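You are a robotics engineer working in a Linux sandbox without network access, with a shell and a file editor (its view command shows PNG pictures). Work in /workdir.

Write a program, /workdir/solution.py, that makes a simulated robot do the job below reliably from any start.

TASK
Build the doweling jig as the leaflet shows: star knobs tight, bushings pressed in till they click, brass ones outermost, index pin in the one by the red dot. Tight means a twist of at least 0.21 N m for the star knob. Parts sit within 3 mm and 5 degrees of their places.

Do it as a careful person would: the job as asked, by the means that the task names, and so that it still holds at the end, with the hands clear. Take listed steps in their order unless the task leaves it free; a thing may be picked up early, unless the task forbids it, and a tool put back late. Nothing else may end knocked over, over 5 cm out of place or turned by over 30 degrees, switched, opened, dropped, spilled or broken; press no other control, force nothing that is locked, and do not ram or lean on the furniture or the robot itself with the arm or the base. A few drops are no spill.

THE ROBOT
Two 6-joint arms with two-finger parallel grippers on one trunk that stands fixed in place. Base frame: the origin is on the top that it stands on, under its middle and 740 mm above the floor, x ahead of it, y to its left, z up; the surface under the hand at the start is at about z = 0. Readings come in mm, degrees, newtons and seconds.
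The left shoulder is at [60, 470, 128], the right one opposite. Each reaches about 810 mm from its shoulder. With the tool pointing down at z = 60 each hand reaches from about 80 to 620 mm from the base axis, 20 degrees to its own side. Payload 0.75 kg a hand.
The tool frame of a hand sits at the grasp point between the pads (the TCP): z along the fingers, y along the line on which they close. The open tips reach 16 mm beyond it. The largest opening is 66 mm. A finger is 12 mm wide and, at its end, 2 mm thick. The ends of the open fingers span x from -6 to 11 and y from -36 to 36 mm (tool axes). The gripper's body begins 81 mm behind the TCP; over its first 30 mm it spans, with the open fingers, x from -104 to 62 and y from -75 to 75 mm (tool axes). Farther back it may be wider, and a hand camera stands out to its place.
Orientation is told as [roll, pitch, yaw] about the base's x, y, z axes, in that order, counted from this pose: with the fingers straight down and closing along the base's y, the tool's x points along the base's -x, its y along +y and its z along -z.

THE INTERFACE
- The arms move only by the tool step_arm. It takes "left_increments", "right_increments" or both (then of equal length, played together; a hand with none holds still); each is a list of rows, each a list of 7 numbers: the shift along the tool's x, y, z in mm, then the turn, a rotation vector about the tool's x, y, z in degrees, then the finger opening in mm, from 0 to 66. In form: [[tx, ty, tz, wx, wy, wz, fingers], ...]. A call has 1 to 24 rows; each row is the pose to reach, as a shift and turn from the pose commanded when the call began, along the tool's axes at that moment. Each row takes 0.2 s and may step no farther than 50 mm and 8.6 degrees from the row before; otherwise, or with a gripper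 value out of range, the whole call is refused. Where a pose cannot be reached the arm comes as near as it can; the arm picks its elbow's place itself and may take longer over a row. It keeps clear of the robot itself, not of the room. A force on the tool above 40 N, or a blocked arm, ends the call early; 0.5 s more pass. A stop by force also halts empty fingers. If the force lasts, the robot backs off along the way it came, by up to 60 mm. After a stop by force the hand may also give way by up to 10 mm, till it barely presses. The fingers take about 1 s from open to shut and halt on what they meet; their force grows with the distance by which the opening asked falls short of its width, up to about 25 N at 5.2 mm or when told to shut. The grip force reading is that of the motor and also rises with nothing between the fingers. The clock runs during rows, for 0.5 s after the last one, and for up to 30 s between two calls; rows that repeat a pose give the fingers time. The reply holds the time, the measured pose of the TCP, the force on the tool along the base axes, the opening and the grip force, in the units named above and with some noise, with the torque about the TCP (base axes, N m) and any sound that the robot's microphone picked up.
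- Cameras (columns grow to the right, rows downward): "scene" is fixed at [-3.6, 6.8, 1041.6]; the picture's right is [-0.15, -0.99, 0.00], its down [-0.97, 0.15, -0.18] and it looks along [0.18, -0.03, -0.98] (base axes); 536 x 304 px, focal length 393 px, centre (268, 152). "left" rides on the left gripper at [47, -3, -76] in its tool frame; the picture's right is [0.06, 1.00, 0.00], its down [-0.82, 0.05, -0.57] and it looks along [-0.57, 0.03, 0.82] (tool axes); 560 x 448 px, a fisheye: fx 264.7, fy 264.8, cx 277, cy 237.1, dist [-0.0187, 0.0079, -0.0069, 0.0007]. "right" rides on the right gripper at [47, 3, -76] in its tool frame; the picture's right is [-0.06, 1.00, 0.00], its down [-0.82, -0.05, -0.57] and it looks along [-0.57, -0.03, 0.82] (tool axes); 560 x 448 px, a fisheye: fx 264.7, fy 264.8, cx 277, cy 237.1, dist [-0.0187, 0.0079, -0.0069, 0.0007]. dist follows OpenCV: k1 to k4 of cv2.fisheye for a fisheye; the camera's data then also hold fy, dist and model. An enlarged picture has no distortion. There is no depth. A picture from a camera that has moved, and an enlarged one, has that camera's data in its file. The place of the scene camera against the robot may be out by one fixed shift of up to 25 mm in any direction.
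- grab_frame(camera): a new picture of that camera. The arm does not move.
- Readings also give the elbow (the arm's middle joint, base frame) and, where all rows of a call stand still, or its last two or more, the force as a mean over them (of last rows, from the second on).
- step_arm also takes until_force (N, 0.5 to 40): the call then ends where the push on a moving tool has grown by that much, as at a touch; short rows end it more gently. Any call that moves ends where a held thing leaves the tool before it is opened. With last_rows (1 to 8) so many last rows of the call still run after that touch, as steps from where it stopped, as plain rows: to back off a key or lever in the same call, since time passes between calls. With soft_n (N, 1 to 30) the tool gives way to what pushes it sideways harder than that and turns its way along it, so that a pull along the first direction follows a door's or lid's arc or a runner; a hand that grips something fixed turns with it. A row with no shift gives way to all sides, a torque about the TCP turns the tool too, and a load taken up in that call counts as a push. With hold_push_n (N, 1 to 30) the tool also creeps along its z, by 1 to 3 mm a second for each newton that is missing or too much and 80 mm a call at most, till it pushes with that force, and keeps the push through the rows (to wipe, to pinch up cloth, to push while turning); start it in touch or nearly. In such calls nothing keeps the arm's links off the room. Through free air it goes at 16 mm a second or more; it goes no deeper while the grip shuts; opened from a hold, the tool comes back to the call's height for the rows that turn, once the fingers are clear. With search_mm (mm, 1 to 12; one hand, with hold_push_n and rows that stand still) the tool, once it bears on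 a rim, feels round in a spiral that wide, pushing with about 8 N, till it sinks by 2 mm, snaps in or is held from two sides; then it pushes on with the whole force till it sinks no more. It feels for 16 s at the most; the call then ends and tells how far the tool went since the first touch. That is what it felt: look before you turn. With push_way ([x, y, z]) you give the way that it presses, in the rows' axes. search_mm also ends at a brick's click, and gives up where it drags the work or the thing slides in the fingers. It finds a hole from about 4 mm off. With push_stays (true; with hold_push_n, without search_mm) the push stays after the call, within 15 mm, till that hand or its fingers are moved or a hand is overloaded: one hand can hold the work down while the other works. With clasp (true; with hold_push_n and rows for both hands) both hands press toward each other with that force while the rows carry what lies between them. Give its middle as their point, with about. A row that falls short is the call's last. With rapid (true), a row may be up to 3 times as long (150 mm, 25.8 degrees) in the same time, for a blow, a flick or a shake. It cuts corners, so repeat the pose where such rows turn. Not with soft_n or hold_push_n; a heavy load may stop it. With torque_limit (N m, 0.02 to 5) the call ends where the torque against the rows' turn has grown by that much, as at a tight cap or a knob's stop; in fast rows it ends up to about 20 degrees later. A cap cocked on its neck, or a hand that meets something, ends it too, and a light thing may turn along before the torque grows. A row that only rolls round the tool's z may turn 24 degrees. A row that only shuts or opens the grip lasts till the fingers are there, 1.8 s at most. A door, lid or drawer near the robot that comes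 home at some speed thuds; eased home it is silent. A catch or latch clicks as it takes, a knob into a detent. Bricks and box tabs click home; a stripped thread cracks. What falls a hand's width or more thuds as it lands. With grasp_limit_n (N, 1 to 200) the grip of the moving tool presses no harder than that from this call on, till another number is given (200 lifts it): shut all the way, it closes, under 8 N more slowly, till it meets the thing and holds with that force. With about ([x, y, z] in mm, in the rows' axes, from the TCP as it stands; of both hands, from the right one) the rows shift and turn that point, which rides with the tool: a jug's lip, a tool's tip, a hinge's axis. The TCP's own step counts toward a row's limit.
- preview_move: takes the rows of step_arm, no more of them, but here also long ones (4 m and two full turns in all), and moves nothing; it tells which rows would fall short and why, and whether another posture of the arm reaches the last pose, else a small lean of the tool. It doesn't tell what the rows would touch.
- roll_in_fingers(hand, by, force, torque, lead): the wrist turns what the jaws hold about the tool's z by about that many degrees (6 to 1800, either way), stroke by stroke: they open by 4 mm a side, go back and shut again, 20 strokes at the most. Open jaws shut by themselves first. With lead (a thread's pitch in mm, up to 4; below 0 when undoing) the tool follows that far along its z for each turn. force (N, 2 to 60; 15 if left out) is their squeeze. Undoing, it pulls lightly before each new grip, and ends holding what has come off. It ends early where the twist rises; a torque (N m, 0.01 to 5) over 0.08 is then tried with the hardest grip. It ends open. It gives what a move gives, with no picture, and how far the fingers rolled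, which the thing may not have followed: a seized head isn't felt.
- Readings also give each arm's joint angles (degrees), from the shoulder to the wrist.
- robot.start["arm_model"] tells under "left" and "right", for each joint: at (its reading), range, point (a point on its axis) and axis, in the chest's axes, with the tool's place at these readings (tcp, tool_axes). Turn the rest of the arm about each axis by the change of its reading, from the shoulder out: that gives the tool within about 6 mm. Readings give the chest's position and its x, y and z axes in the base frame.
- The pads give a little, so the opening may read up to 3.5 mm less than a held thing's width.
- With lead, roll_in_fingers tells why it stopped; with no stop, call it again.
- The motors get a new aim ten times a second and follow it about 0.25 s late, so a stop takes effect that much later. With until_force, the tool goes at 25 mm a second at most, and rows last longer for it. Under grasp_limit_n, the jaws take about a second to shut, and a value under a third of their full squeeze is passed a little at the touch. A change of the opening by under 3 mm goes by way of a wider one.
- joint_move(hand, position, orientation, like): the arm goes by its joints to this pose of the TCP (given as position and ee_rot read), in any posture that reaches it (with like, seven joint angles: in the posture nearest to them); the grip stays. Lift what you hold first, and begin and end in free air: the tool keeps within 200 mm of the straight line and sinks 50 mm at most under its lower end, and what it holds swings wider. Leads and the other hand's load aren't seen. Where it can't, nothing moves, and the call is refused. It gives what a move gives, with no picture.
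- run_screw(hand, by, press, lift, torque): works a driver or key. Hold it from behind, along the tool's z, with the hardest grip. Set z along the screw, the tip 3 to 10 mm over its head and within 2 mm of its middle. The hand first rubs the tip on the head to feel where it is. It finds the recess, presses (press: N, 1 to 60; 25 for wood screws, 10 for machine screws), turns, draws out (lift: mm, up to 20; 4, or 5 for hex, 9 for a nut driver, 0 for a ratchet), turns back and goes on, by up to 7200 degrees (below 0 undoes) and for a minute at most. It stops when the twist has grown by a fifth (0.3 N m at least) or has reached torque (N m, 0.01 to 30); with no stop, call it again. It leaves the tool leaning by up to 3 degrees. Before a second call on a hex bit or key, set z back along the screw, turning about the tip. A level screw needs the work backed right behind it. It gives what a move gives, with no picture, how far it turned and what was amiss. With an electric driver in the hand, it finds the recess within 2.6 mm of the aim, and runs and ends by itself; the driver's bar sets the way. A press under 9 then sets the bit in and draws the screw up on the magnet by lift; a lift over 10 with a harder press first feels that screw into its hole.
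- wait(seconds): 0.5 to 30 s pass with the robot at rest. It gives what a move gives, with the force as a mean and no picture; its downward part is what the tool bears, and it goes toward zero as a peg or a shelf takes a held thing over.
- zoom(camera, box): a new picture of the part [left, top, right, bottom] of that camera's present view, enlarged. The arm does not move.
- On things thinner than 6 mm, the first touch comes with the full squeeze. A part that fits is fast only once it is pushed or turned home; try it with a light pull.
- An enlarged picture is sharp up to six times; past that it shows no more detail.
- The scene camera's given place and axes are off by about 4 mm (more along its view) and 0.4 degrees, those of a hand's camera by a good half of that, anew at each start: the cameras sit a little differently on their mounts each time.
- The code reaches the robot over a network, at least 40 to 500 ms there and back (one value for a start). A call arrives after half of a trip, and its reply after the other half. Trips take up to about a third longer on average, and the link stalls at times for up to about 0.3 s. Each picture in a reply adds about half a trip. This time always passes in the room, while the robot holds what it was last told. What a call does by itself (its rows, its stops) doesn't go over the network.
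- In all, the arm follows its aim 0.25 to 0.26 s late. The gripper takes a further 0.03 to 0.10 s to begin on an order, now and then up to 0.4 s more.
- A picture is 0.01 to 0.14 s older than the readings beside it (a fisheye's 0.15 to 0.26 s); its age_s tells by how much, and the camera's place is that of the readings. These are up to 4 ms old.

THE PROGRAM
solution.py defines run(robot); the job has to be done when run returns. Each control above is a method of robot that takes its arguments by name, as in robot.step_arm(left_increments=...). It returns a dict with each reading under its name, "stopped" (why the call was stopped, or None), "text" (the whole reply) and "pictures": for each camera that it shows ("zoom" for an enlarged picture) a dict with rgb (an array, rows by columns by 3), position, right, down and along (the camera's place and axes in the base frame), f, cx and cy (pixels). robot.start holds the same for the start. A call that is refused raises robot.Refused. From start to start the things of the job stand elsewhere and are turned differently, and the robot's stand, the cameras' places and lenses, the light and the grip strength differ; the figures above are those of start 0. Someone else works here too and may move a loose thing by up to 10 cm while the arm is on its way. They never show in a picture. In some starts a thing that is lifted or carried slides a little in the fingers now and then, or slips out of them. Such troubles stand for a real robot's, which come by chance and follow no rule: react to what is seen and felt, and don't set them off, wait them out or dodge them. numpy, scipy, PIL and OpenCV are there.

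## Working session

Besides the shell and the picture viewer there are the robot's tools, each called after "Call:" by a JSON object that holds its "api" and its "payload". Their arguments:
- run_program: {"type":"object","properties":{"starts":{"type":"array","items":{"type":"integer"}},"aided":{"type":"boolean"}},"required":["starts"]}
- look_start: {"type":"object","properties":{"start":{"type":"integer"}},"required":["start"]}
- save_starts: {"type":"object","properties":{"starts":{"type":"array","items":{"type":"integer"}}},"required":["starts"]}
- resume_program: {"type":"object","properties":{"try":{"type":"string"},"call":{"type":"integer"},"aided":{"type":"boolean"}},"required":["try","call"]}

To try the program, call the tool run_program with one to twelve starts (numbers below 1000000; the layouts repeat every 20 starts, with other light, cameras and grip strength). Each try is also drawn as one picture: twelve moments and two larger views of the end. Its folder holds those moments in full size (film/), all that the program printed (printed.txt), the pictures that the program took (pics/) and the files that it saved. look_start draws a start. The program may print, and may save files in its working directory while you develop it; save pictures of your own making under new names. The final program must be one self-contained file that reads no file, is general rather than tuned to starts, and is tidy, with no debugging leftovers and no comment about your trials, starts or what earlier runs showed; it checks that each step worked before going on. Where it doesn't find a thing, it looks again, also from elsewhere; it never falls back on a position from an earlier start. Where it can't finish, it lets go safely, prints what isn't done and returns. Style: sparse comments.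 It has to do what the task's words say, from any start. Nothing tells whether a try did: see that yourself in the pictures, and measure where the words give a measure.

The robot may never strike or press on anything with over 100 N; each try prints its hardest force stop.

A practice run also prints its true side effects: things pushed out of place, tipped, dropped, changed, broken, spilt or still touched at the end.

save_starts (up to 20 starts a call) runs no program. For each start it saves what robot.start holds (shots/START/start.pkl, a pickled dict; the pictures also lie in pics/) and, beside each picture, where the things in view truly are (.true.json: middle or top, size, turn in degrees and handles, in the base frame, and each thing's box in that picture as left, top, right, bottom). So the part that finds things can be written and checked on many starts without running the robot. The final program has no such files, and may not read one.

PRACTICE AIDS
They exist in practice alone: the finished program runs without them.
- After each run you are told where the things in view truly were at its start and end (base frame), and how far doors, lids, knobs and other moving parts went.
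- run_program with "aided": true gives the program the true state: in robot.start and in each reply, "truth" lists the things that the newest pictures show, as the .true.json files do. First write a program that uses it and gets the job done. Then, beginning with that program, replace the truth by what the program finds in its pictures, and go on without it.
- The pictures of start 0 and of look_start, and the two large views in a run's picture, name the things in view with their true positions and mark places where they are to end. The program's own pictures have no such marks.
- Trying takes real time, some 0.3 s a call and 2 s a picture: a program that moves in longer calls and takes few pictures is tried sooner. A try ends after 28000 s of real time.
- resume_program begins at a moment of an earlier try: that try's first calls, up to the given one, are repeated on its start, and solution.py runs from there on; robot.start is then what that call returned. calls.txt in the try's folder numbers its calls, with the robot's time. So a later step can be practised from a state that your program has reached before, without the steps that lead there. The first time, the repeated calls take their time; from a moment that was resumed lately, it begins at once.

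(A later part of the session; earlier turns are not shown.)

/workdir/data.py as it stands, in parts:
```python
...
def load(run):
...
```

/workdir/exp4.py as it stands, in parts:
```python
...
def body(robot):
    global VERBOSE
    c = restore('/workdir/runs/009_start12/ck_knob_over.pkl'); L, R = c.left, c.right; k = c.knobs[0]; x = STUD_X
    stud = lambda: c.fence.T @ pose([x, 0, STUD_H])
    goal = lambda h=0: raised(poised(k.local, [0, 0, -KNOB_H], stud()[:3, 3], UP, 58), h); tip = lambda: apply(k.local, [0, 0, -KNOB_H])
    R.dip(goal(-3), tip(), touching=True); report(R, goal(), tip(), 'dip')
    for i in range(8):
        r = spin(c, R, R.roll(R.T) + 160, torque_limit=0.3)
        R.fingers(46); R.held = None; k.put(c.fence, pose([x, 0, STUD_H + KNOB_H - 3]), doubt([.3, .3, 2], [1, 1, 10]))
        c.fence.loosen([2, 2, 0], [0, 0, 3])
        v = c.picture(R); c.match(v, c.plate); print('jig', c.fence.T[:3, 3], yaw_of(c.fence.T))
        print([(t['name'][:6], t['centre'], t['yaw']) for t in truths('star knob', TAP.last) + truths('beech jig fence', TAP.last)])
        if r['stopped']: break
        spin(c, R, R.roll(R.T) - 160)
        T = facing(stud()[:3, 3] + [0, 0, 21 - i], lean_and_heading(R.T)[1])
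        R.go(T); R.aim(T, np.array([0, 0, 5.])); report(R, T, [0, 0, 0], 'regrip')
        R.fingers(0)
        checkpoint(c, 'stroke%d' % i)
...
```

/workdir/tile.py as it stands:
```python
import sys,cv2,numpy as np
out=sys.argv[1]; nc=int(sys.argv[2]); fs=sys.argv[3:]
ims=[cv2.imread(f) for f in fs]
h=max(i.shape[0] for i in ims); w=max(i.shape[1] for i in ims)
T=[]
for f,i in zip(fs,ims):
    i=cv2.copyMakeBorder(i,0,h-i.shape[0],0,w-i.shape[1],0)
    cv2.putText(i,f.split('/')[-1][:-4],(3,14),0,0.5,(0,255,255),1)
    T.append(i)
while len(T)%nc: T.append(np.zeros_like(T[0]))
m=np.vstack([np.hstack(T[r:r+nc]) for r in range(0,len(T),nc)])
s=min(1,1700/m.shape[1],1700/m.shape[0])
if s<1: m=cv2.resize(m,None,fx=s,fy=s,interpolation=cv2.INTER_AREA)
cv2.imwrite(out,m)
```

Call:
{"api": "run_program", "payload": {"starts": [20,21,23,24,26,27,28,30,33,35,36,39], "aided": true}}

```text
start 20: the program ran to its end; ended at 59 s after 30 calls; force stops 0; side effects: none; picture: runs/013_start20/film.png
truly, at the start (base frame, mm): beech jig fence middle [263.0, 62.0, 26.0], turned -167.0 degrees; drilled jig plate middle [339.0, 330.0, 14.0], turned 75.0 degrees; index pin middle [330.0, -181.0, 24.0], turned 144.0 degrees; thick washer middle [190.0, 255.0, 24.0], turned -90.0 degrees; thick washer middle [190.0, 205.0, 24.0], turned -90.0 degrees; brass drill bushing middle [239.0, -205.0, 35.0], turned -89.0 degrees; steel drill bushing middle [187.0, -205.0, 35.0], turned -89.0 degrees; steel drill bushing middle [189.0, -355.0, 35.0], turned -89.0 degrees; steel drill bushing middle [240.0, -255.0, 35.0], turned -89.0 degrees; steel drill bushing middle [189.0, -305.0, 35.0], turned -89.0 degrees; brass drill bushing middle [188.0, -255.0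, 35.0], turned -89.0 degrees; star knob middle [91.0, -52.0, 12.0], turned 47.0 degrees; star knob middle [7.0, -277.0, 12.0], turned -88.0 degrees; leaflet middle [540.0, 86.0, 133.0], turned -97.0 degrees; bushing block middle [214.0, -280.0, 18.0], turned -89.0 degrees
truly, at the end (base frame, mm): beech jig fence middle [263.0, 62.0, 26.0], turned -167.0 degrees; drilled jig plate middle [339.0, 330.0, 14.0], turned 75.0 degrees; index pin middle [330.0, -181.0, 24.0], turned 144.0 degrees; thick washer middle [190.0, 255.0, 24.0], turned -90.0 degrees; thick washer middle [190.0, 205.0, 24.0], turned -90.0 degrees; brass drill bushing middle [239.0, -205.0, 35.0], turned -89.0 degrees; steel drill bushing middle [187.0, -205.0, 35.0], turned -89.0 degrees; steel drill bushing middle [189.0, -355.0, 35.0], turned -89.0 degrees; steel drill bushing middle [240.0, -255.0, 35.0], turned -89.0 degrees; steel drill bushing middle [189.0, -305.0, 35.0], turned -89.0 degrees; brass drill bushing middle [188.0, -255.0, 35.0], turned -89.0 degrees; star knob middle [91.0, -52.0, 12.0], turned 47.0 degrees; star knob middle [7.0, -277.0, 12.0], turned -88.0 degrees; bushing block middle [214.0, -280.0, 18.0], turned -89.0 degrees; small primed panel middle [270.0, 700.0, 78.0], turned -90.0 degrees; small primed panel middle [339.0, 700.0, 78.0], turned -90.0 degrees
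calls 30 sim 59 s real 71 s cpu 1 s

start 21: the program ran to its end; ended at 64 s after 30 calls; force stops 0; side effects: none; picture: runs/013_start21/film.png
truly, at the start (base frame, mm): beech jig fence middle [224.0, 8.0, 26.0], turned -134.0 degrees; drilled jig plate middle [245.0, 460.0, 13.0], turned -87.0 degrees; index pin middle [348.0, -311.0, 29.0], turned -109.0 degrees; thick washer middle [140.0, 305.0, 24.0], turned -90.0 degrees; thick washer middle [140.0, 255.0, 24.0], turned -90.0 degrees; brass drill bushing middle [381.0, -217.0, 35.0], turned -109.0 degrees; steel drill bushing middle [332.0, -200.0, 35.0], turned -109.0 degrees; steel drill bushing middle [282.0, -341.0, 35.0], turned -109.0 degrees; steel drill bushing middle [365.0, -264.0, 35.0], turned -109.0 degrees; steel drill bushing middle [299.0, -294.0, 35.0], turned -109.0 degrees; brass drill bushing middle [316.0, -247.0, 35.0], turned -109.0 degrees; star knob middle [194.0, -163.0, 12.0], turned -126.0 degrees; star knob middle [57.0, -155.0, 12.0], turned -31.0 degrees; leaflet middle [488.0, 97.0, 133.0], turned -97.0 degrees; bushing block middle [332.0, -279.0, 18.0], turned -109.0 degrees
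truly, at the end (base frame, mm): beech jig fence middle [224.0, 8.0, 26.0], turned -134.0 degrees; drilled jig plate middle [245.0, 460.0, 13.0], turned -87.0 degrees; index pin middle [348.0, -311.0, 29.0], turned -109.0 degrees; thick washer middle [140.0, 305.0, 24.0], turned -90.0 degrees; thick washer middle [140.0, 255.0, 24.0], turned -90.0 degrees; brass drill bushing middle [381.0, -217.0, 35.0], turned -109.0 degrees; steel drill bushing middle [332.0, -200.0, 35.0], turned -109.0 degrees; steel drill bushing middle [282.0, -341.0, 35.0], turned -109.0 degrees; steel drill bushing middle [365.0, -264.0, 35.0], turned -109.0 degrees; steel drill bushing middle [299.0, -294.0, 35.0], turned -109.0 degrees; brass drill bushing middle [316.0, -247.0, 35.0], turned -109.0 degrees; star knob middle [194.0, -163.0, 12.0], turned -126.0 degrees; star knob middle [57.0, -155.0, 12.0], turned -31.0 degrees; bushing block middle [332.0, -279.0, 18.0], turned -109.0 degrees; small primed panel middle [220.0, 750.0, 78.0], turned -90.0 degrees; small primed panel middle [289.0, 750.0, 78.0], turned -90.0 degrees
  #3 step_arm STOP: stopped in row 3 (right hand): the arm was blocked (upper arm on something outside); the commanded pose is now the measured one
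calls 30 sim 64 s real 75 s cpu 1 s

start 23: the program ran to its end; ended at 70 s after 30 calls; force stops 0; side effects: none; picture: runs/013_start23/film.png
truly, at the start (base frame, mm): beech jig fence middle [365.0, -60.0, 26.0], turned -118.0 degrees; drilled jig plate middle [215.0, 305.0, 13.0], turned 168.0 degrees; index pin middle [408.0, -249.0, 24.0], turned -15.0 degrees; thick washer middle [240.0, 205.0, 24.0], turned -90.0 degrees; thick washer middle [240.0, 155.0, 24.0], turned -90.0 degrees; brass drill bushing middle [304.0, -296.0, 35.0], turned -83.0 degrees; steel drill bushing middle [253.0, -303.0, 35.0], turned -83.0 degrees; steel drill bushing middle [272.0, -452.0, 35.0], turned -83.0 degrees; steel drill bushing middle [311.0, -346.0, 35.0], turned -83.0 degrees; steel drill bushing middle [266.0, -402.0, 35.0], turned -83.0 degrees; brass drill bushing middle [259.0, -353.0, 35.0], turned -83.0 degrees; star knob middle [197.0, -183.0, 12.0], turned -149.0 degrees; star knob middle [113.0, -275.0, 12.0], turned 84.0 degrees; small primed panel middle [389.0, 650.0, 78.0], turned -90.0 degrees; small primed panel middle [320.0, 650.0, 78.0], turned -90.0 degrees; bushing block middle [288.0, -374.0, 18.0], turned -83.0 degrees
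truly, at the end (base frame, mm): beech jig fence middle [365.0, -60.0, 26.0], turned -118.0 degrees; drilled jig plate middle [215.0, 305.0, 13.0], turned 168.0 degrees; index pin middle [408.0, -249.0, 24.0], turned -15.0 degrees; thick washer middle [240.0, 205.0, 24.0], turned -90.0 degrees; thick washer middle [240.0, 155.0, 24.0], turned -90.0 degrees; brass drill bushing middle [304.0, -296.0, 35.0], turned -83.0 degrees; steel drill bushing middle [253.0, -303.0, 35.0], turned -83.0 degrees; steel drill bushing middle [272.0, -452.0, 35.0], turned -83.0 degrees; steel drill bushing middle [311.0, -346.0, 35.0], turned -83.0 degrees; steel drill bushing middle [266.0, -402.0, 35.0], turned -83.0 degrees; brass drill bushing middle [259.0, -353.0, 35.0], turned -83.0 degrees; star knob middle [197.0, -183.0, 12.0], turned -149.0 degrees; star knob middle [113.0, -275.0, 12.0], turned 84.0 degrees; bushing block middle [288.0, -374.0, 18.0], turned -83.0 degrees; small primed panel middle [320.0, 650.0, 78.0], turned -90.0 degrees; small primed panel middle [389.0, 650.0, 78.0], turned -90.0 degrees
calls 30 sim 70 s real 77 s cpu 1 s

start 24: the program ran to its end; ended at 62 s after 31 calls; force stops 0; side effects: none; picture: runs/013_start24/film.png
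truly, at the start (base frame, mm): beech jig fence middle [191.0, 17.0, 26.0], turned -112.0 degrees; drilled jig plate middle [287.0, 370.0, 13.0], turned -77.0 degrees; index pin middle [329.0, -264.0, 24.0], turned -19.0 degrees; thick washer middle [140.0, 305.0, 24.0], turned -90.0 degrees; thick washer middle [140.0, 255.0, 24.0], turned -90.0 degrees; brass drill bushing middle [240.0, -160.0, 35.0], turned -89.0 degrees; steel drill bushing middle [188.0, -160.0, 35.0], turned -89.0 degrees; steel drill bushing middle [189.0, -310.0, 35.0], turned -89.0 degrees; steel drill bushing middle [240.0, -210.0, 35.0], turned -89.0 degrees; steel drill bushing middle [189.0, -260.0, 35.0], turned -89.0 degrees; brass drill bushing middle [188.0, -210.0, 35.0], turned -89.0 degrees; star knob middle [65.0, -129.0, 12.0], turned -166.0 degrees; star knob middle [92.0, -262.0, 12.0], turned -144.0 degrees; leaflet middle [448.0, -4.0, 133.0], turned -95.0 degrees; bushing block middle [214.0, -235.0, 18.0], turned -89.0 degrees
truly, at the end (base frame, mm): beech jig fence middle [191.0, 17.0, 26.0], turned -112.0 degrees; drilled jig plate middle [287.0, 370.0, 13.0], turned -77.0 degrees; index pin middle [329.0, -264.0, 24.0], turned -19.0 degrees; thick washer middle [140.0, 305.0, 24.0], turned -90.0 degrees; thick washer middle [140.0, 255.0, 24.0], turned -90.0 degrees; brass drill bushing middle [240.0, -160.0, 35.0], turned -89.0 degrees; steel drill bushing middle [188.0, -160.0, 35.0], turned -89.0 degrees; steel drill bushing middle [189.0, -310.0, 35.0], turned -89.0 degrees; steel drill bushing middle [240.0, -210.0, 35.0], turned -89.0 degrees; steel drill bushing middle [189.0, -260.0, 35.0], turned -89.0 degrees; brass drill bushing middle [188.0,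 -210.0, 35.0], turned -89.0 degrees; star knob middle [65.0, -129.0, 12.0], turned -166.0 degrees; star knob middle [92.0, -262.0, 12.0], turned -144.0 degrees; bushing block middle [214.0, -235.0, 18.0], turned -89.0 degrees; small primed panel middle [220.0, 750.0, 78.0], turned -90.0 degrees; small primed panel middle [289.0, 750.0, 78.0], turned -90.0 degrees
  #2 step_arm STOP: stopped in row 9 (right hand): the arm was blocked (upper arm on something outside); the commanded pose is now the measured one
  #3 step_arm STOP: stopped in row 3 (right hand): the arm was blocked (upper arm on something outside); the commanded pose is now the measured one
  #5 step_arm STOP: stopped in row 6 (right hand): the arm was blocked; the commanded pose is now the measured one
  #7 step_arm STOP: stopped in row 5 (right hand): the arm was blocked (upper arm on something outside); the commanded pose is now the measured one
  #17 step_arm STOP: stopped in row 11 (right hand): the arm was blocked (upper arm on something outside); the commanded pose is now the measured one
calls 31 sim 62 s real 76 s cpu 1 s

start 26: the program ran to its end; ended at 60 s after 30 calls; force stops 0; side effects: none; picture: runs/013_start26/film.png
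truly, at the start (base frame, mm): beech jig fence middle [344.0, -104.0, 26.0], turned -80.0 degrees; drilled jig plate middle [206.0, 289.0, 12.0], turned -18.0 degrees; index pin middle [347.0, -276.0, 24.0], turned 69.0 degrees; thick washer middle [190.0, 155.0, 24.0], turned -90.0 degrees; thick washer middle [190.0, 105.0, 24.0], turned -90.0 degrees; brass drill bushing middle [287.0, -337.0, 35.0], turned -87.0 degrees; steel drill bushing middle [235.0, -339.0, 35.0], turned -87.0 degrees; steel drill bushing middle [243.0, -489.0, 35.0], turned -87.0 degrees; steel drill bushing middle [290.0, -387.0, 35.0], turned -87.0 degrees; steel drill bushing middle [240.0, -439.0, 35.0], turned -87.0 degrees; brass drill bushing middle [238.0, -389.0, 35.0], turned -87.0 degrees; star knob middle [48.0, -179.0, 12.0], turned 96.0 degrees; star knob middle [101.0, -346.0, 12.0], turned 28.0 degrees; small primed panel middle [339.0, 600.0, 78.0], turned -90.0 degrees; small primed panel middle [270.0, 600.0, 78.0], turned -90.0 degrees; leaflet middle [568.0, 670.0, 133.0], turned -90.0 degrees
truly, at the end (base frame, mm): beech jig fence middle [344.0, -104.0, 26.0], turned -80.0 degrees; drilled jig plate middle [206.0, 289.0, 12.0], turned -18.0 degrees; index pin middle [347.0, -276.0, 24.0], turned 69.0 degrees; thick washer middle [190.0, 155.0, 24.0], turned -90.0 degrees; thick washer middle [190.0, 105.0, 24.0], turned -90.0 degrees; brass drill bushing middle [287.0, -337.0, 35.0], turned -87.0 degrees; steel drill bushing middle [235.0, -339.0, 35.0], turned -87.0 degrees; steel drill bushing middle [243.0, -489.0, 35.0], turned -87.0 degrees; steel drill bushing middle [290.0, -387.0, 35.0], turned -87.0 degrees; steel drill bushing middle [240.0,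 -439.0, 35.0], turned -87.0 degrees; brass drill bushing middle [238.0, -389.0, 35.0], turned -87.0 degrees; star knob middle [48.0, -179.0, 12.0], turned 96.0 degrees; star knob middle [101.0, -346.0, 12.0], turned 28.0 degrees; bushing block middle [265.0, -413.0, 18.0], turned -87.0 degrees; small primed panel middle [270.0, 600.0, 78.0], turned -90.0 degrees; small primed panel middle [339.0, 600.0, 78.0], turned -90.0 degrees
calls 30 sim 60 s real 65 s cpu 1 s

start 27: the program ran to its end; ended at 57 s after 30 calls; force stops 0; side effects: none; picture: runs/013_start27/film.png
truly, at the start (base frame, mm): beech jig fence middle [132.0, -13.0, 26.0], turned -84.0 degrees; drilled jig plate middle [416.0, 400.0, 6.0], turned 70.0 degrees; index pin middle [415.0, -256.0, 24.0], turned -116.0 degrees; thick washer middle [190.0, 305.0, 24.0], turned -90.0 degrees; thick washer middle [190.0, 255.0, 24.0], turned -90.0 degrees; brass drill bushing middle [296.0, -185.0, 35.0], turned -90.0 degrees; steel drill bushing middle [244.0, -185.0, 35.0], turned -90.0 degrees; steel drill bushing middle [244.0, -335.0, 35.0], turned -90.0 degrees; steel drill bushing middle [296.0, -235.0, 35.0], turned -90.0 degrees; steel drill bushing middle [244.0, -285.0, 35.0], turned -90.0 degrees; brass drill bushing middle [244.0, -235.0, 35.0], turned -90.0 degrees; star knob middle [150.0, -199.0, 12.0], turned -127.0 degrees; star knob middle [5.0, -241.0, 12.0], turned 137.0 degrees; small primed panel middle [340.0, 750.0, 78.0], turned -90.0 degrees; small primed panel middle [270.0, 750.0, 78.0], turned -90.0 degrees; bushing block middle [270.0, -260.0, 18.0], turned -90.0 degrees
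truly, at the end (base frame, mm): beech jig fence middle [132.0, -13.0, 26.0], turned -84.0 degrees; drilled jig plate middle [416.0, 400.0, 6.0], turned 70.0 degrees; index pin middle [415.0, -256.0, 24.0], turned -116.0 degrees; thick washer middle [190.0, 305.0, 24.0], turned -90.0 degrees; thick washer middle [190.0, 255.0, 24.0], turned -90.0 degrees; brass drill bushing middle [296.0, -185.0, 35.0], turned -90.0 degrees; steel drill bushing middle [244.0, -185.0, 35.0], turned -90.0 degrees; steel drill bushing middle [244.0, -335.0, 35.0], turned -90.0 degrees; steel drill bushing middle [296.0, -235.0, 35.0], turned -90.0 degrees; steel drill bushing middle [244.0, -285.0, 35.0], turned -90.0 degrees; brass drill bushing middle [244.0, -235.0, 35.0], turned -90.0 degrees; star knob middle [150.0, -199.0, 12.0], turned -127.0 degrees; star knob middle [5.0, -241.0, 12.0], turned 137.0 degrees; bushing block middle [270.0, -260.0, 18.0], turned -90.0 degrees; small primed panel middle [270.0, 750.0, 78.0], turned -90.0 degrees; small primed panel middle [340.0, 750.0, 78.0], turned -90.0 degrees
  #3 step_arm STOP: stopped in row 3 (right hand): the arm was blocked (upper arm on something outside); the commanded pose is now the measured one
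  #5 step_arm STOP: stopped in row 7 (right hand): the arm was blocked; the commanded pose is now the measured one
  #7 step_arm STOP: stopped in row 6 (right hand): the arm was blocked (upper arm on something outside); the commanded pose is now the measured one
calls 30 sim 57 s real 71 s cpu 1 s

start 28: the program ran to its end; ended at 60 s after 30 calls; force stops 0; side effects: none; picture: runs/013_start28/film.png
truly, at the start (base frame, mm): beech jig fence middle [351.0, -80.0, 26.0], turned 81.0 degrees; drilled jig plate middle [164.0, 208.0, 11.0], turned 163.0 degrees; index pin middle [381.0, -414.0, 29.0], turned -84.0 degrees; thick washer middle [240.0, 105.0, 24.0], turned -90.0 degrees; thick washer middle [240.0, 55.0, 24.0], turned -90.0 degrees; brass drill bushing middle [371.0, -315.0, 35.0], turned -84.0 degrees; steel drill bushing middle [319.0, -320.0, 35.0], turned -84.0 degrees; steel drill bushing middle [334.0, -470.0, 35.0], turned -84.0 degrees; steel drill bushing middle [376.0, -365.0, 35.0], turned -84.0 degrees; steel drill bushing middle [329.0, -420.0, 35.0], turned -84.0 degrees; brass drill bushing middle [324.0, -370.0, 35.0], turned -84.0 degrees; star knob middle [225.0, -254.0, 12.0], turned -7.0 degrees; star knob middle [204.0, -509.0, 12.0], turned -55.0 degrees; small primed panel middle [390.0, 550.0, 78.0], turned -90.0 degrees; small primed panel middle [320.0, 550.0, 78.0], turned -90.0 degrees; bushing block middle [353.0, -392.0, 18.0], turned -84.0 degrees
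truly, at the end (base frame, mm): beech jig fence middle [351.0, -80.0, 26.0], turned 81.0 degrees; drilled jig plate middle [164.0, 208.0, 11.0], turned 163.0 degrees; index pin middle [381.0, -414.0, 29.0], turned -84.0 degrees; thick washer middle [240.0, 105.0, 24.0], turned -90.0 degrees; thick washer middle [240.0, 55.0, 24.0], turned -90.0 degrees; brass drill bushing middle [371.0, -315.0, 35.0], turned -84.0 degrees; steel drill bushing middle [319.0, -320.0, 35.0], turned -84.0 degrees; steel drill bushing middle [334.0, -470.0, 35.0], turned -84.0 degrees; steel drill bushing middle [376.0, -365.0, 35.0], turned -84.0 degrees; steel drill bushing middle [329.0, -420.0, 35.0], turned -84.0 degrees; brass drill bushing middle [324.0, -370.0, 35.0], turned -84.0 degrees; star knob middle [225.0, -254.0, 12.0], turned -7.0 degrees; star knob middle [204.0, -509.0, 12.0], turned -55.0 degrees; small primed panel middle [320.0, 550.0, 78.0], turned -90.0 degrees; bushing block middle [353.0, -392.0, 18.0], turned -84.0 degrees; small primed panel middle [390.0, 550.0, 78.0], turned -90.0 degrees
calls 30 sim 60 s real 70 s cpu 1 s

start 30: the program ran to its end; ended at 60 s after 30 calls; force stops 0; side effects: none; picture: runs/013_start30/film.png
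truly, at the start (base frame, mm): beech jig fence middle [323.0, 127.0, 26.0], turned -89.0 degrees; drilled jig plate middle [211.0, 274.0, 16.0], turned -90.0 degrees; index pin middle [414.0, -318.0, 24.0], turned 146.0 degrees; thick washer middle [140.0, 255.0, 24.0], turned -90.0 degrees; thick washer middle [140.0, 205.0, 24.0], turned -90.0 degrees; brass drill bushing middle [234.0, -152.0, 35.0], turned -63.0 degrees; steel drill bushing middle [188.0, -176.0, 35.0], turned -63.0 degrees; steel drill bushing middle [256.0, -309.0, 35.0], turned -63.0 degrees; steel drill bushing middle [257.0, -196.0, 35.0], turned -63.0 degrees; steel drill bushing middle [234.0, -265.0, 35.0], turned -63.0 degrees; brass drill bushing middle [211.0, -220.0, 35.0], turned -63.0 degrees; star knob middle [54.0, -155.0, 12.0], turned -175.0 degrees; star knob middle [96.0, -251.0, 12.0], turned -13.0 degrees; bushing block middle [245.0, -230.0, 18.0], turned -63.0 degrees; leaflet middle [475.0, 102.0, 133.0], turned -92.0 degrees
truly, at the end (base frame, mm): beech jig fence middle [323.0, 127.0, 26.0], turned -89.0 degrees; drilled jig plate middle [211.0, 274.0, 16.0], turned -90.0 degrees; index pin middle [414.0, -318.0, 24.0], turned 146.0 degrees; thick washer middle [140.0, 255.0, 24.0], turned -90.0 degrees; thick washer middle [140.0, 205.0, 24.0], turned -90.0 degrees; brass drill bushing middle [234.0, -152.0, 35.0], turned -63.0 degrees; steel drill bushing middle [188.0, -176.0, 35.0], turned -63.0 degrees; steel drill bushing middle [256.0, -309.0, 35.0], turned -63.0 degrees; steel drill bushing middle [257.0, -196.0, 35.0], turned -63.0 degrees; steel drill bushing middle [234.0, -265.0, 35.0], turned -63.0 degrees; brass drill bushing middle [211.0,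 -220.0, 35.0], turned -63.0 degrees; star knob middle [54.0, -155.0, 12.0], turned -175.0 degrees; star knob middle [96.0, -251.0, 12.0], turned -13.0 degrees; bushing block middle [245.0, -230.0, 18.0], turned -63.0 degrees; small primed panel middle [220.0, 700.0, 78.0], turned -90.0 degrees; small primed panel middle [290.0, 700.0, 78.0], turned -90.0 degrees
calls 30 sim 60 s real 73 s cpu 1 s

start 33: the program ran to its end; ended at 60 s after 30 calls; force stops 0; side effects: none; picture: runs/013_start33/film.png
truly, at the start (base frame, mm): beech jig fence middle [145.0, -3.0, 26.0], turned -99.0 degrees; drilled jig plate middle [254.0, 282.0, 16.0], turned 73.0 degrees; index pin middle [301.0, -276.0, 29.0], turned -98.0 degrees; thick washer middle [140.0, 205.0, 24.0], turned -90.0 degrees; thick washer middle [140.0, 155.0, 24.0], turned -90.0 degrees; brass drill bushing middle [314.0, -177.0, 35.0], turned -98.0 degrees; steel drill bushing middle [263.0, -170.0, 35.0], turned -98.0 degrees; steel drill bushing middle [243.0, -319.0, 35.0], turned -98.0 degrees; steel drill bushing middle [307.0, -227.0, 35.0], turned -98.0 degrees; steel drill bushing middle [249.0, -269.0, 35.0], turned -98.0 degrees; brass drill bushing middle [256.0, -220.0, 35.0], turned -98.0 degrees; star knob middle [64.0, -197.0, 12.0], turned -82.0 degrees; star knob middle [172.0, -236.0, 12.0], turned -6.0 degrees; small primed panel middle [290.0, 650.0, 78.0], turned -90.0 degrees; small primed panel middle [220.0, 650.0, 78.0], turned -90.0 degrees; leaflet middle [519.0, 720.0, 133.0], turned -90.0 degrees
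truly, at the end (base frame, mm): beech jig fence middle [145.0, -3.0, 26.0], turned -99.0 degrees; drilled jig plate middle [254.0, 282.0, 16.0], turned 73.0 degrees; index pin middle [301.0, -276.0, 29.0], turned -98.0 degrees; thick washer middle [140.0, 205.0, 24.0], turned -90.0 degrees; thick washer middle [140.0, 155.0, 24.0], turned -90.0 degrees; brass drill bushing middle [314.0, -177.0, 35.0], turned -98.0 degrees; steel drill bushing middle [263.0, -170.0, 35.0], turned -98.0 degrees; steel drill bushing middle [243.0, -319.0, 35.0], turned -98.0 degrees; steel drill bushing middle [307.0, -227.0, 35.0], turned -98.0 degrees; steel drill bushing middle [249.0, -269.0, 35.0], turned -98.0 degrees; brass drill bushing middle [256.0, -220.0, 35.0], turned -98.0 degrees; star knob middle [64.0, -197.0, 12.0], turned -82.0 degrees; star knob middle [172.0, -236.0, 12.0], turned -6.0 degrees; bushing block middle [278.0, -248.0, 18.0], turned -98.0 degrees; small primed panel middle [220.0, 650.0, 78.0], turned -90.0 degrees; small primed panel middle [290.0, 650.0, 78.0], turned -90.0 degrees
calls 30 sim 60 s real 72 s cpu 1 s

start 35: the program ran to its end; ended at 60 s after 31 calls; force stops 0; side effects: none; picture: runs/013_start35/film.png
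truly, at the start (base frame, mm): beech jig fence middle [261.0, -92.0, 26.0], turned -174.0 degrees; drilled jig plate middle [358.0, 317.0, 11.0], turned -102.0 degrees; index pin middle [473.0, -265.0, 24.0], turned 172.0 degrees; thick washer middle [190.0, 305.0, 24.0], turned -90.0 degrees; thick washer middle [190.0, 255.0, 24.0], turned -90.0 degrees; brass drill bushing middle [296.0, -185.0, 35.0], turned -90.0 degrees; steel drill bushing middle [244.0, -185.0, 35.0], turned -90.0 degrees; steel drill bushing middle [244.0, -335.0, 35.0], turned -90.0 degrees; steel drill bushing middle [296.0, -235.0, 35.0], turned -90.0 degrees; steel drill bushing middle [244.0, -285.0, 35.0], turned -90.0 degrees; brass drill bushing middle [244.0, -235.0, 35.0], turned -90.0 degrees; star knob middle [-8.0, -112.0, 12.0], turned -62.0 degrees; star knob middle [148.0, -269.0, 12.0], turned -78.0 degrees; bushing block middle [270.0, -260.0, 18.0], turned -90.0 degrees; leaflet middle [555.0, 44.0, 133.0], turned -92.0 degrees
truly, at the end (base frame, mm): beech jig fence middle [261.0, -92.0, 26.0], turned -174.0 degrees; drilled jig plate middle [358.0, 317.0, 11.0], turned -102.0 degrees; index pin middle [473.0, -265.0, 24.0], turned 172.0 degrees; thick washer middle [190.0, 305.0, 24.0], turned -90.0 degrees; thick washer middle [190.0, 255.0, 24.0], turned -90.0 degrees; brass drill bushing middle [296.0, -185.0, 35.0], turned -90.0 degrees; steel drill bushing middle [244.0, -185.0, 35.0], turned -90.0 degrees; steel drill bushing middle [244.0, -335.0, 35.0], turned -90.0 degrees; steel drill bushing middle [296.0, -235.0, 35.0], turned -90.0 degrees; steel drill bushing middle [244.0, -285.0, 35.0], turned -90.0 degrees; brass drill bushing middle [244.0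, -235.0, 35.0], turned -90.0 degrees; star knob middle [-8.0, -112.0, 12.0], turned -62.0 degrees; star knob middle [148.0, -269.0, 12.0], turned -78.0 degrees; bushing block middle [270.0, -260.0, 18.0], turned -90.0 degrees; small primed panel middle [270.0, 750.0, 78.0], turned -90.0 degrees; small primed panel middle [340.0, 750.0, 78.0], turned -90.0 degrees
  #3 step_arm STOP: stopped in row 1 (right hand): the arm was blocked (upper arm on something outside); the commanded pose is now the measured one
  #5 step_arm STOP: stopped in row 6 (right hand): the arm was blocked (upper arm on something outside); the commanded pose is now the measured one
  #7 step_arm STOP: stopped in row 6 (right hand): the arm was blocked (upper arm on something outside); the commanded pose is now the measured one
  #17 step_arm STOP: stopped in row 11 (right hand): the arm was blocked (upper arm on something outside); the commanded pose is now the measured one
calls 31 sim 60 s real 65 s cpu 1 s

start 36: the program ran to its end; ended at 58 s after 31 calls; force stops 0; side effects: none; picture: runs/013_start36/film.png
truly, at the start (base frame, mm): beech jig fence middle [278.0, 85.0, 26.0], turned 126.0 degrees; drilled jig plate middle [47.0, 191.0, 6.0], turned -92.0 degrees; index pin middle [338.0, -204.0, 29.0], turned -82.0 degrees; thick washer middle [190.0, 305.0, 24.0], turned -90.0 degrees; thick washer middle [190.0, 255.0, 24.0], turned -90.0 degrees; brass drill bushing middle [325.0, -105.0, 35.0], turned -82.0 degrees; steel drill bushing middle [273.0, -112.0, 35.0], turned -82.0 degrees; steel drill bushing middle [293.0, -261.0, 35.0], turned -82.0 degrees; steel drill bushing middle [332.0, -155.0, 35.0], turned -82.0 degrees; steel drill bushing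 middle [287.0, -211.0, 35.0], turned -82.0 degrees; brass drill bushing middle [280.0, -162.0, 35.0], turned -82.0 degrees; star knob middle [172.0, -85.0, 12.0], turned 114.0 degrees; star knob middle [124.0, -192.0, 12.0], turned 22.0 degrees; bushing block middle [309.0, -183.0, 18.0], turned -82.0 degrees; leaflet middle [523.0, 20.0, 133.0], turned -99.0 degrees
truly, at the end (base frame, mm): beech jig fence middle [278.0, 85.0, 26.0], turned 126.0 degrees; drilled jig plate middle [47.0, 191.0, 6.0], turned -92.0 degrees; index pin middle [338.0, -204.0, 29.0], turned -82.0 degrees; thick washer middle [190.0, 305.0, 24.0], turned -90.0 degrees; thick washer middle [190.0, 255.0, 24.0], turned -90.0 degrees; brass drill bushing middle [325.0, -105.0, 35.0], turned -82.0 degrees; steel drill bushing middle [273.0, -112.0, 35.0], turned -82.0 degrees; steel drill bushing middle [293.0, -261.0, 35.0], turned -82.0 degrees; steel drill bushing middle [332.0, -155.0, 35.0], turned -82.0 degrees; steel drill bushing middle [287.0, -211.0, 35.0], turned -82.0 degrees; brass drill bushing middle [280.0, -162.0, 35.0], turned -82.0 degrees; star knob middle [172.0, -85.0, 12.0], turned 114.0 degrees; star knob middle [124.0, -192.0, 12.0], turned 22.0 degrees; bushing block middle [309.0, -183.0, 18.0], turned -82.0 degrees; small primed panel middle [270.0, 750.0, 78.0], turned -90.0 degrees; small primed panel middle [340.0, 750.0, 78.0], turned -90.0 degrees
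  #3 step_arm STOP: stopped in row 3 (right hand): the arm was blocked (upper arm on something outside); the commanded pose is now the measured one
  #5 step_arm STOP: stopped in row 5 (right hand): the arm was blocked; the commanded pose is now the measured one
  #7 step_arm STOP: stopped in row 6 (right hand): the arm was blocked (upper arm on something outside); the commanded pose is now the measured one
  #17 step_arm STOP: stopped in row 11 (right hand): the arm was blocked; the commanded pose is now the measured one
calls 31 sim 58 s real 66 s cpu 1 s

start 39: the program ran to its end; ended at 59 s after 31 calls; force stops 0; side effects: none; picture: runs/013_start39/film.png
truly, at the start (base frame, mm): beech jig fence middle [410.0, 108.0, 26.0], turned -90.0 degrees; drilled jig plate middle [324.0, 325.0, 16.0], turned -90.0 degrees; index pin middle [381.0, -353.0, 24.0], turned -96.0 degrees; thick washer middle [240.0, 305.0, 24.0], turned -90.0 degrees; thick washer middle [240.0, 255.0, 24.0], turned -90.0 degrees; brass drill bushing middle [326.0, -231.0, 35.0], turned -90.0 degrees; steel drill bushing middle [274.0, -231.0, 35.0], turned -90.0 degrees; steel drill bushing middle [274.0, -381.0, 35.0], turned -90.0 degrees; steel drill bushing middle [326.0, -281.0, 35.0], turned -90.0 degrees; steel drill bushing middle [274.0, -331.0, 35.0], turned -90.0 degrees; brass drill bushing middle [274.0, -281.0, 35.0], turned -90.0 degrees; star knob middle [184.0, -64.0, 12.0], turned -102.0 degrees; star knob middle [142.0, -232.0, 12.0], turned -137.0 degrees; bushing block middle [300.0, -306.0, 18.0], turned -90.0 degrees; leaflet middle [589.0, 129.0, 133.0], turned -82.0 degrees
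truly, at the end (base frame, mm): beech jig fence middle [410.0, 108.0, 26.0], turned -90.0 degrees; drilled jig plate middle [324.0, 325.0, 16.0], turned -90.0 degrees; index pin middle [381.0, -353.0, 24.0], turned -96.0 degrees; thick washer middle [240.0, 305.0, 24.0], turned -90.0 degrees; thick washer middle [240.0, 255.0, 24.0], turned -90.0 degrees; brass drill bushing middle [326.0, -231.0, 35.0], turned -90.0 degrees; steel drill bushing middle [274.0, -231.0, 35.0], turned -90.0 degrees; steel drill bushing middle [274.0, -381.0, 35.0], turned -90.0 degrees; steel drill bushing middle [326.0, -281.0, 35.0], turned -90.0 degrees; steel drill bushing middle [274.0, -331.0, 35.0], turned -90.0 degrees; brass drill bushing middle [274.0, -281.0, 35.0], turned -90.0 degrees; star knob middle [184.0, -64.0, 12.0], turned -102.0 degrees; star knob middle [142.0, -232.0, 12.0], turned -137.0 degrees; bushing block middle [300.0, -306.0, 18.0], turned -90.0 degrees; small primed panel middle [320.0, 750.0, 78.0], turned -90.0 degrees; small primed panel middle [390.0, 750.0, 78.0], turned -90.0 degrees
  #3 step_arm STOP: stopped in row 3 (right hand): the arm was blocked (upper arm on something outside); the commanded pose is now the measured one
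  #5 step_arm STOP: stopped in row 6 (right hand): the arm was blocked (upper arm on something outside); the commanded pose is now the measured one
  #7 step_arm STOP: stopped in row 6 (right hand): the arm was blocked (upper arm on something outside); the commanded pose is now the measured one
  #17 step_arm STOP: stopped in row 11 (right hand): the arm was blocked; the commanded pose is now the measured one
calls 31 sim 59 s real 66 s cpu 1 s
```

```bash
cd /workdir; ls runs/013_start24 runs/013_start24/film; cat > /tmp/a.py <<'E'
import pickle,numpy as np
for s in (20,21,23,24,26,27,28,30,33,35,36,39):
    L=pickle.load(open(f'runs/013_start{s}/log.pkl','rb'))
    print(s)
    for i,(n,k,e) in enumerate(L):
        if 'right_position' in e and i in (0,2,3,5,7,9,17) and (s in (20,24,35) or e.get('stopped')): print('  ',i,np.round(e['right_position']),np.round(e['right_joint angles']),np.round(e['right_elbow']),np.round(e['right_contact_force']),bool(e.get('stopped')))
E
python /tmp/a.py
```

```text
runs/013_start24:
calls.txt
film
film.png
log.pkl
pics
printed.txt
solution.py

runs/013_start24/film:
00_0s.png
01_6s.png
02_11s.png
03_18s.png
04_26s.png
05_34s.png
06_34s.png
07_40s.png
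08_46s.png
09_54s.png
10_62s.png
11_62s.png
20
   0 [ 318. -271.  269.] [38. -6.  0. 89.  0. 98. 38.] [  84. -451.  432.] [ 0.  0. -1.] False
   2 [ 231. -379.  238.] [ 28. -31.   0. 117.  -0.  94.  28.] [ -33. -519.  415.] [4. 4. 2.] False
   3 [ 200. -329.  230.] [ 45. -30.   0. 118.   0.  93.  35.] [ -11. -542.  417.] [-0. -2.  3.] False
   5 [ 230. -230.  230.] [ 54. -12.   0. 103.   0.  89. -25.] [  56. -476.  434.] [-4. -7. -4.] False
   7 [ 171. -251.  201.] [ 63. -21.   0. 117.   0.  85. -77.] [  36. -517.  429.] [3. 7. 4.] False
   9 [ 300. -331.  232.] [  30.  -16.    0.  106.   -0.   90. -145.] [  39. -482.  433.] [-6. -2. -5.] False
   17 [ 228. -400.  241.] [ 23. -33.   0. 118.   0.  96.  22.] [ -47. -514.  411.] [4. 3. 3.] False
21
   3 [ 228. -378.  237.] [ 29. -32.   0. 118.  -0.  94.  30.] [ -34. -522.  414.] [-2. -2. -4.] True
23
24
   0 [ 394. -302.  256.] [27.  4.  0. 80.  0. 97. 26.] [ 130. -435.  424.] [-1.  0. -1.] False
   2 [ 246. -373.  238.] [ 28. -28.   0. 115.  -0.  94.  28.] [ -16. -510.  421.] [-2. -1. -5.] True
   3 [ 245. -374.  234.] [ 28. -28.   0. 115.  -0.  94.  29.] [ -16. -510.  421.] [-3. -2. -7.] True
   5 [ 248. -344.  235.] [ 34. -25.   0. 113.   0.  92.  18.] [   1. -509.  426.] [7. 3. 4.] True
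   7 [ 243. -345.  227.] [ 34. -25.   0. 115.  -0.  92.   6.] [   1. -511.  425.] [-3. -1. -6.] True
   9 [ 272. -338.  229.] [ 32. -20.   0. 110.   0.  90. -70.] [  20. -495.  430.] [-6. -3. -5.] False
   17 [ 231. -319.  225.] [ 42. -23.   0. 114.  -0.  92.  65.] [  13. -512.  427.] [-3. -4. -5.] True
26
27
   3 [ 222. -370.  234.] [ 30. -32.   0. 118.   2.  94.  31.] [ -33. -524.  415.] [ 2. -4. -1.] True
   5 [ 234. -341.  233.] [ 37. -27.   0. 115.  -1.  92.  14.] [  -4. -519.  423.] [ 1.  1. -1.] True
   7 [ 233. -337.  226.] [ 38. -26.   0. 116.  -1.  91.  -3.] [  -3. -520.  423.] [-1. -1. -2.] True
28
30
33
35
   0 [ 339. -397.  266.] [ 15. -13.   0.  96.   0.  97.  15.] [  53. -472.  434.] [-1. -1. -0.] False
   2 [ 234. -382.  235.] [ 27. -30.   0. 117.   0.  95.  27.] [ -29. -515.  417.] [20.  6.  5.] False
   3 [ 234. -382.  234.] [ 27. -30.   0. 117.   0.  95.  28.] [ -29. -515.  417.] [-0.  0. -2.] True
   5 [ 241. -362.  234.] [ 31. -28.   0. 115.   0.  93.  19.] [ -14. -514.  422.] [3. 1. 1.] True
   7 [ 241. -362.  224.] [ 31. -28.   0. 117.   0.  92.   5.] [ -14. -514.  422.] [-0. -4. -4.] True
   9 [ 272. -346.  231.] [ 30. -21.   0. 111.   0.  91. -70.] [  15. -496.  429.] [-4. -1. -2.] False
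   17 [ 231. -324.  225.] [ 40. -24.   0. 114.   0.  92.  64.] [  10. -513.  427.] [-3. -5. -4.] True
36
   3 [ 230. -380.  236.] [ 28. -31.   0. 117.   0.  94.  30.] [ -33. -519.  415.] [-1. -1. -2.] True
   5 [ 236. -362.  233.] [ 31. -28.   0. 116.   0.  93.  20.] [ -17. -517.  420.] [3. 2. 0.] True
   7 [ 236. -361.  228.] [ 32. -28.   0. 117.   0.  92.   7.] [ -17. -517.  420.] [ 4. -2. -0.] True
   17 [ 230. -332.  226.] [ 39. -25.   0. 115.   0.  92.  59.] [   4. -516.  425.] [-5. -5. -5.] True
39
   3 [ 232. -379.  232.] [ 28. -30.   0. 117.  -0.  95.  29.] [ -26. -516.  418.] [-2. -0. -4.] True
   5 [ 237. -350.  232.] [ 34. -26.   0. 115.   0.  93.  18.] [  -7. -515.  423.] [5. 4. 2.] True
   7 [ 237. -348.  225.] [ 35. -26.   0. 116.  -0.  92.   0.] [  -5. -515.  423.] [ 1. -2. -1.] True
   17 [ 230. -332.  226.] [ 39. -25.   0. 115.  -0.  93.  60.] [   4. -515.  425.] [-2. -4. -3.] True
```

View /workdir/runs/013_start24/film.png

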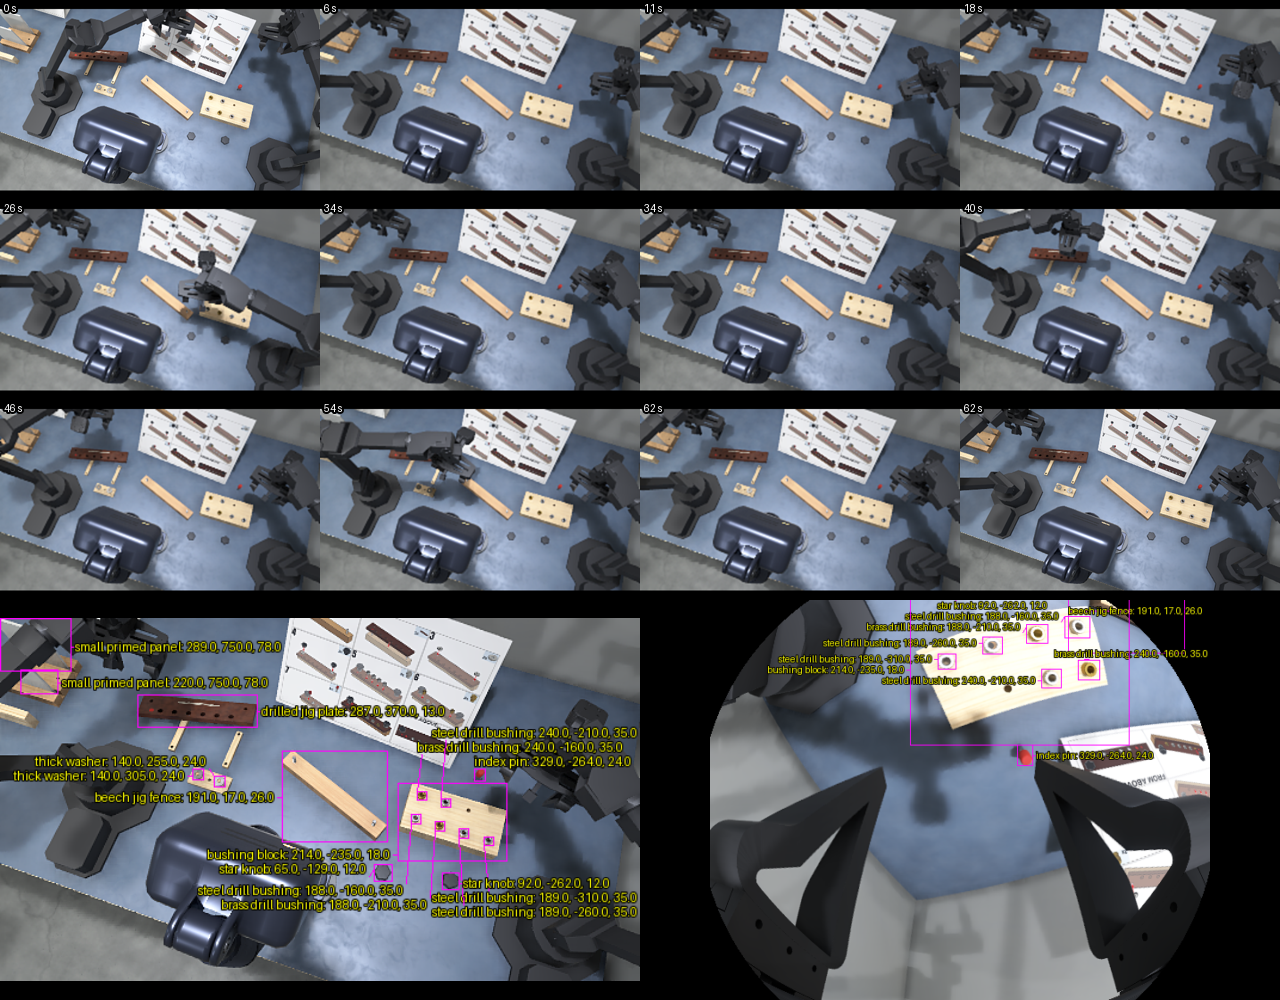

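```bash
cd /workdir; ls runs/013_start20/pics | head -30 | tr '\n' ' '; python tile.py view/a.png 4 $(ls runs/013_start20/pics/*.png | grep -v /000_)
```

```text
000_left.json 000_left.png 000_right.json 000_right.png 000_scene.json 000_scene.png 005_right.json 005_right.png 008_right.json 008_right.png 010_right.json 010_right.png 013_right.json 013_right.png 017_right.json 017_right.png 019_right.json 019_right.png 023_left.json 023_left.png 026_left.json 026_left.png 028_left.json 028_left.png 031_left.json 031_left.png 035_left.json 035_left.png 037_left.json 037_left.png 
```

View /workdir/view/a.png

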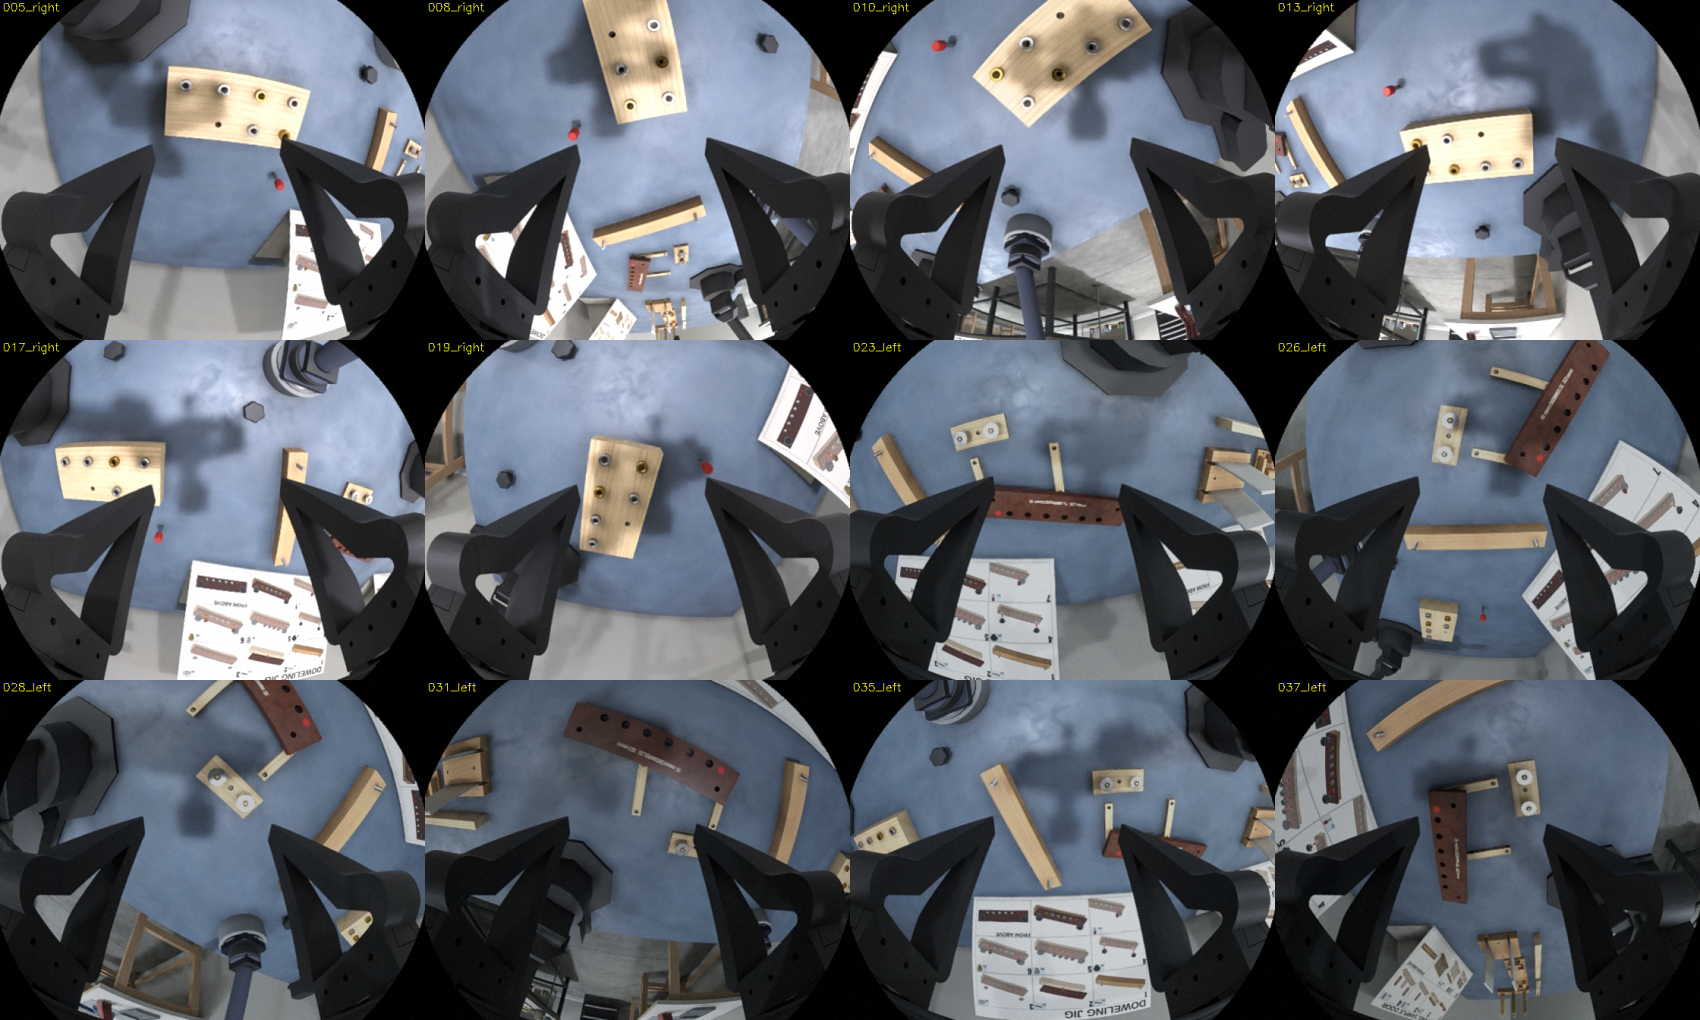

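```bash
cd /workdir; ls runs/009_start12/*.jpg | tr '\n' ' ' | sed 's#runs/009_start12/##g'; ls runs/012_start12/*.jpg | tr '\n' ' ' | sed 's#runs/012_start12/##g'; python tile.py view/a.png 3 runs/009_start12/fit0158.jpg runs/009_start12/fit0166.jpg runs/009_start12/fit0174.jpg $(ls runs/012_start12/*.jpg | tail -4 | head -2)  $(ls runs/009_start12/*.jpg | head -1)
```

```text
fit0101.jpg fit0105.jpg fit0107.jpg fit0110.jpg fit0113.jpg fit0115.jpg fit0122.jpg fit0126.jpg fit0130.jpg fit0135.jpg fit0137.jpg fit0140.jpg fit0143.jpg fit0145.jpg fit0149.jpg fit0153.jpg fit0158.jpg fit0164.jpg fit0166.jpg fit0169.jpg fit0172.jpg fit0174.jpg fit0178.jpg fit0234.jpg fit0238.jpg fit0239.jpg fit0243.jpg fit0245.jpg fit0248.jpg fit0251.jpg fit0253.jpg fit0276.jpg fit0277.jpg fit0281.jpg fit0282.jpg fit0288.jpg fit0290.jpg fit0293.jpg fit0296.jpg fit0298.jpg fit0321.jpg fit0322.jpg fit0326.jpg fit0329.jpg fit0331.jpg fit0334.jpg 
```

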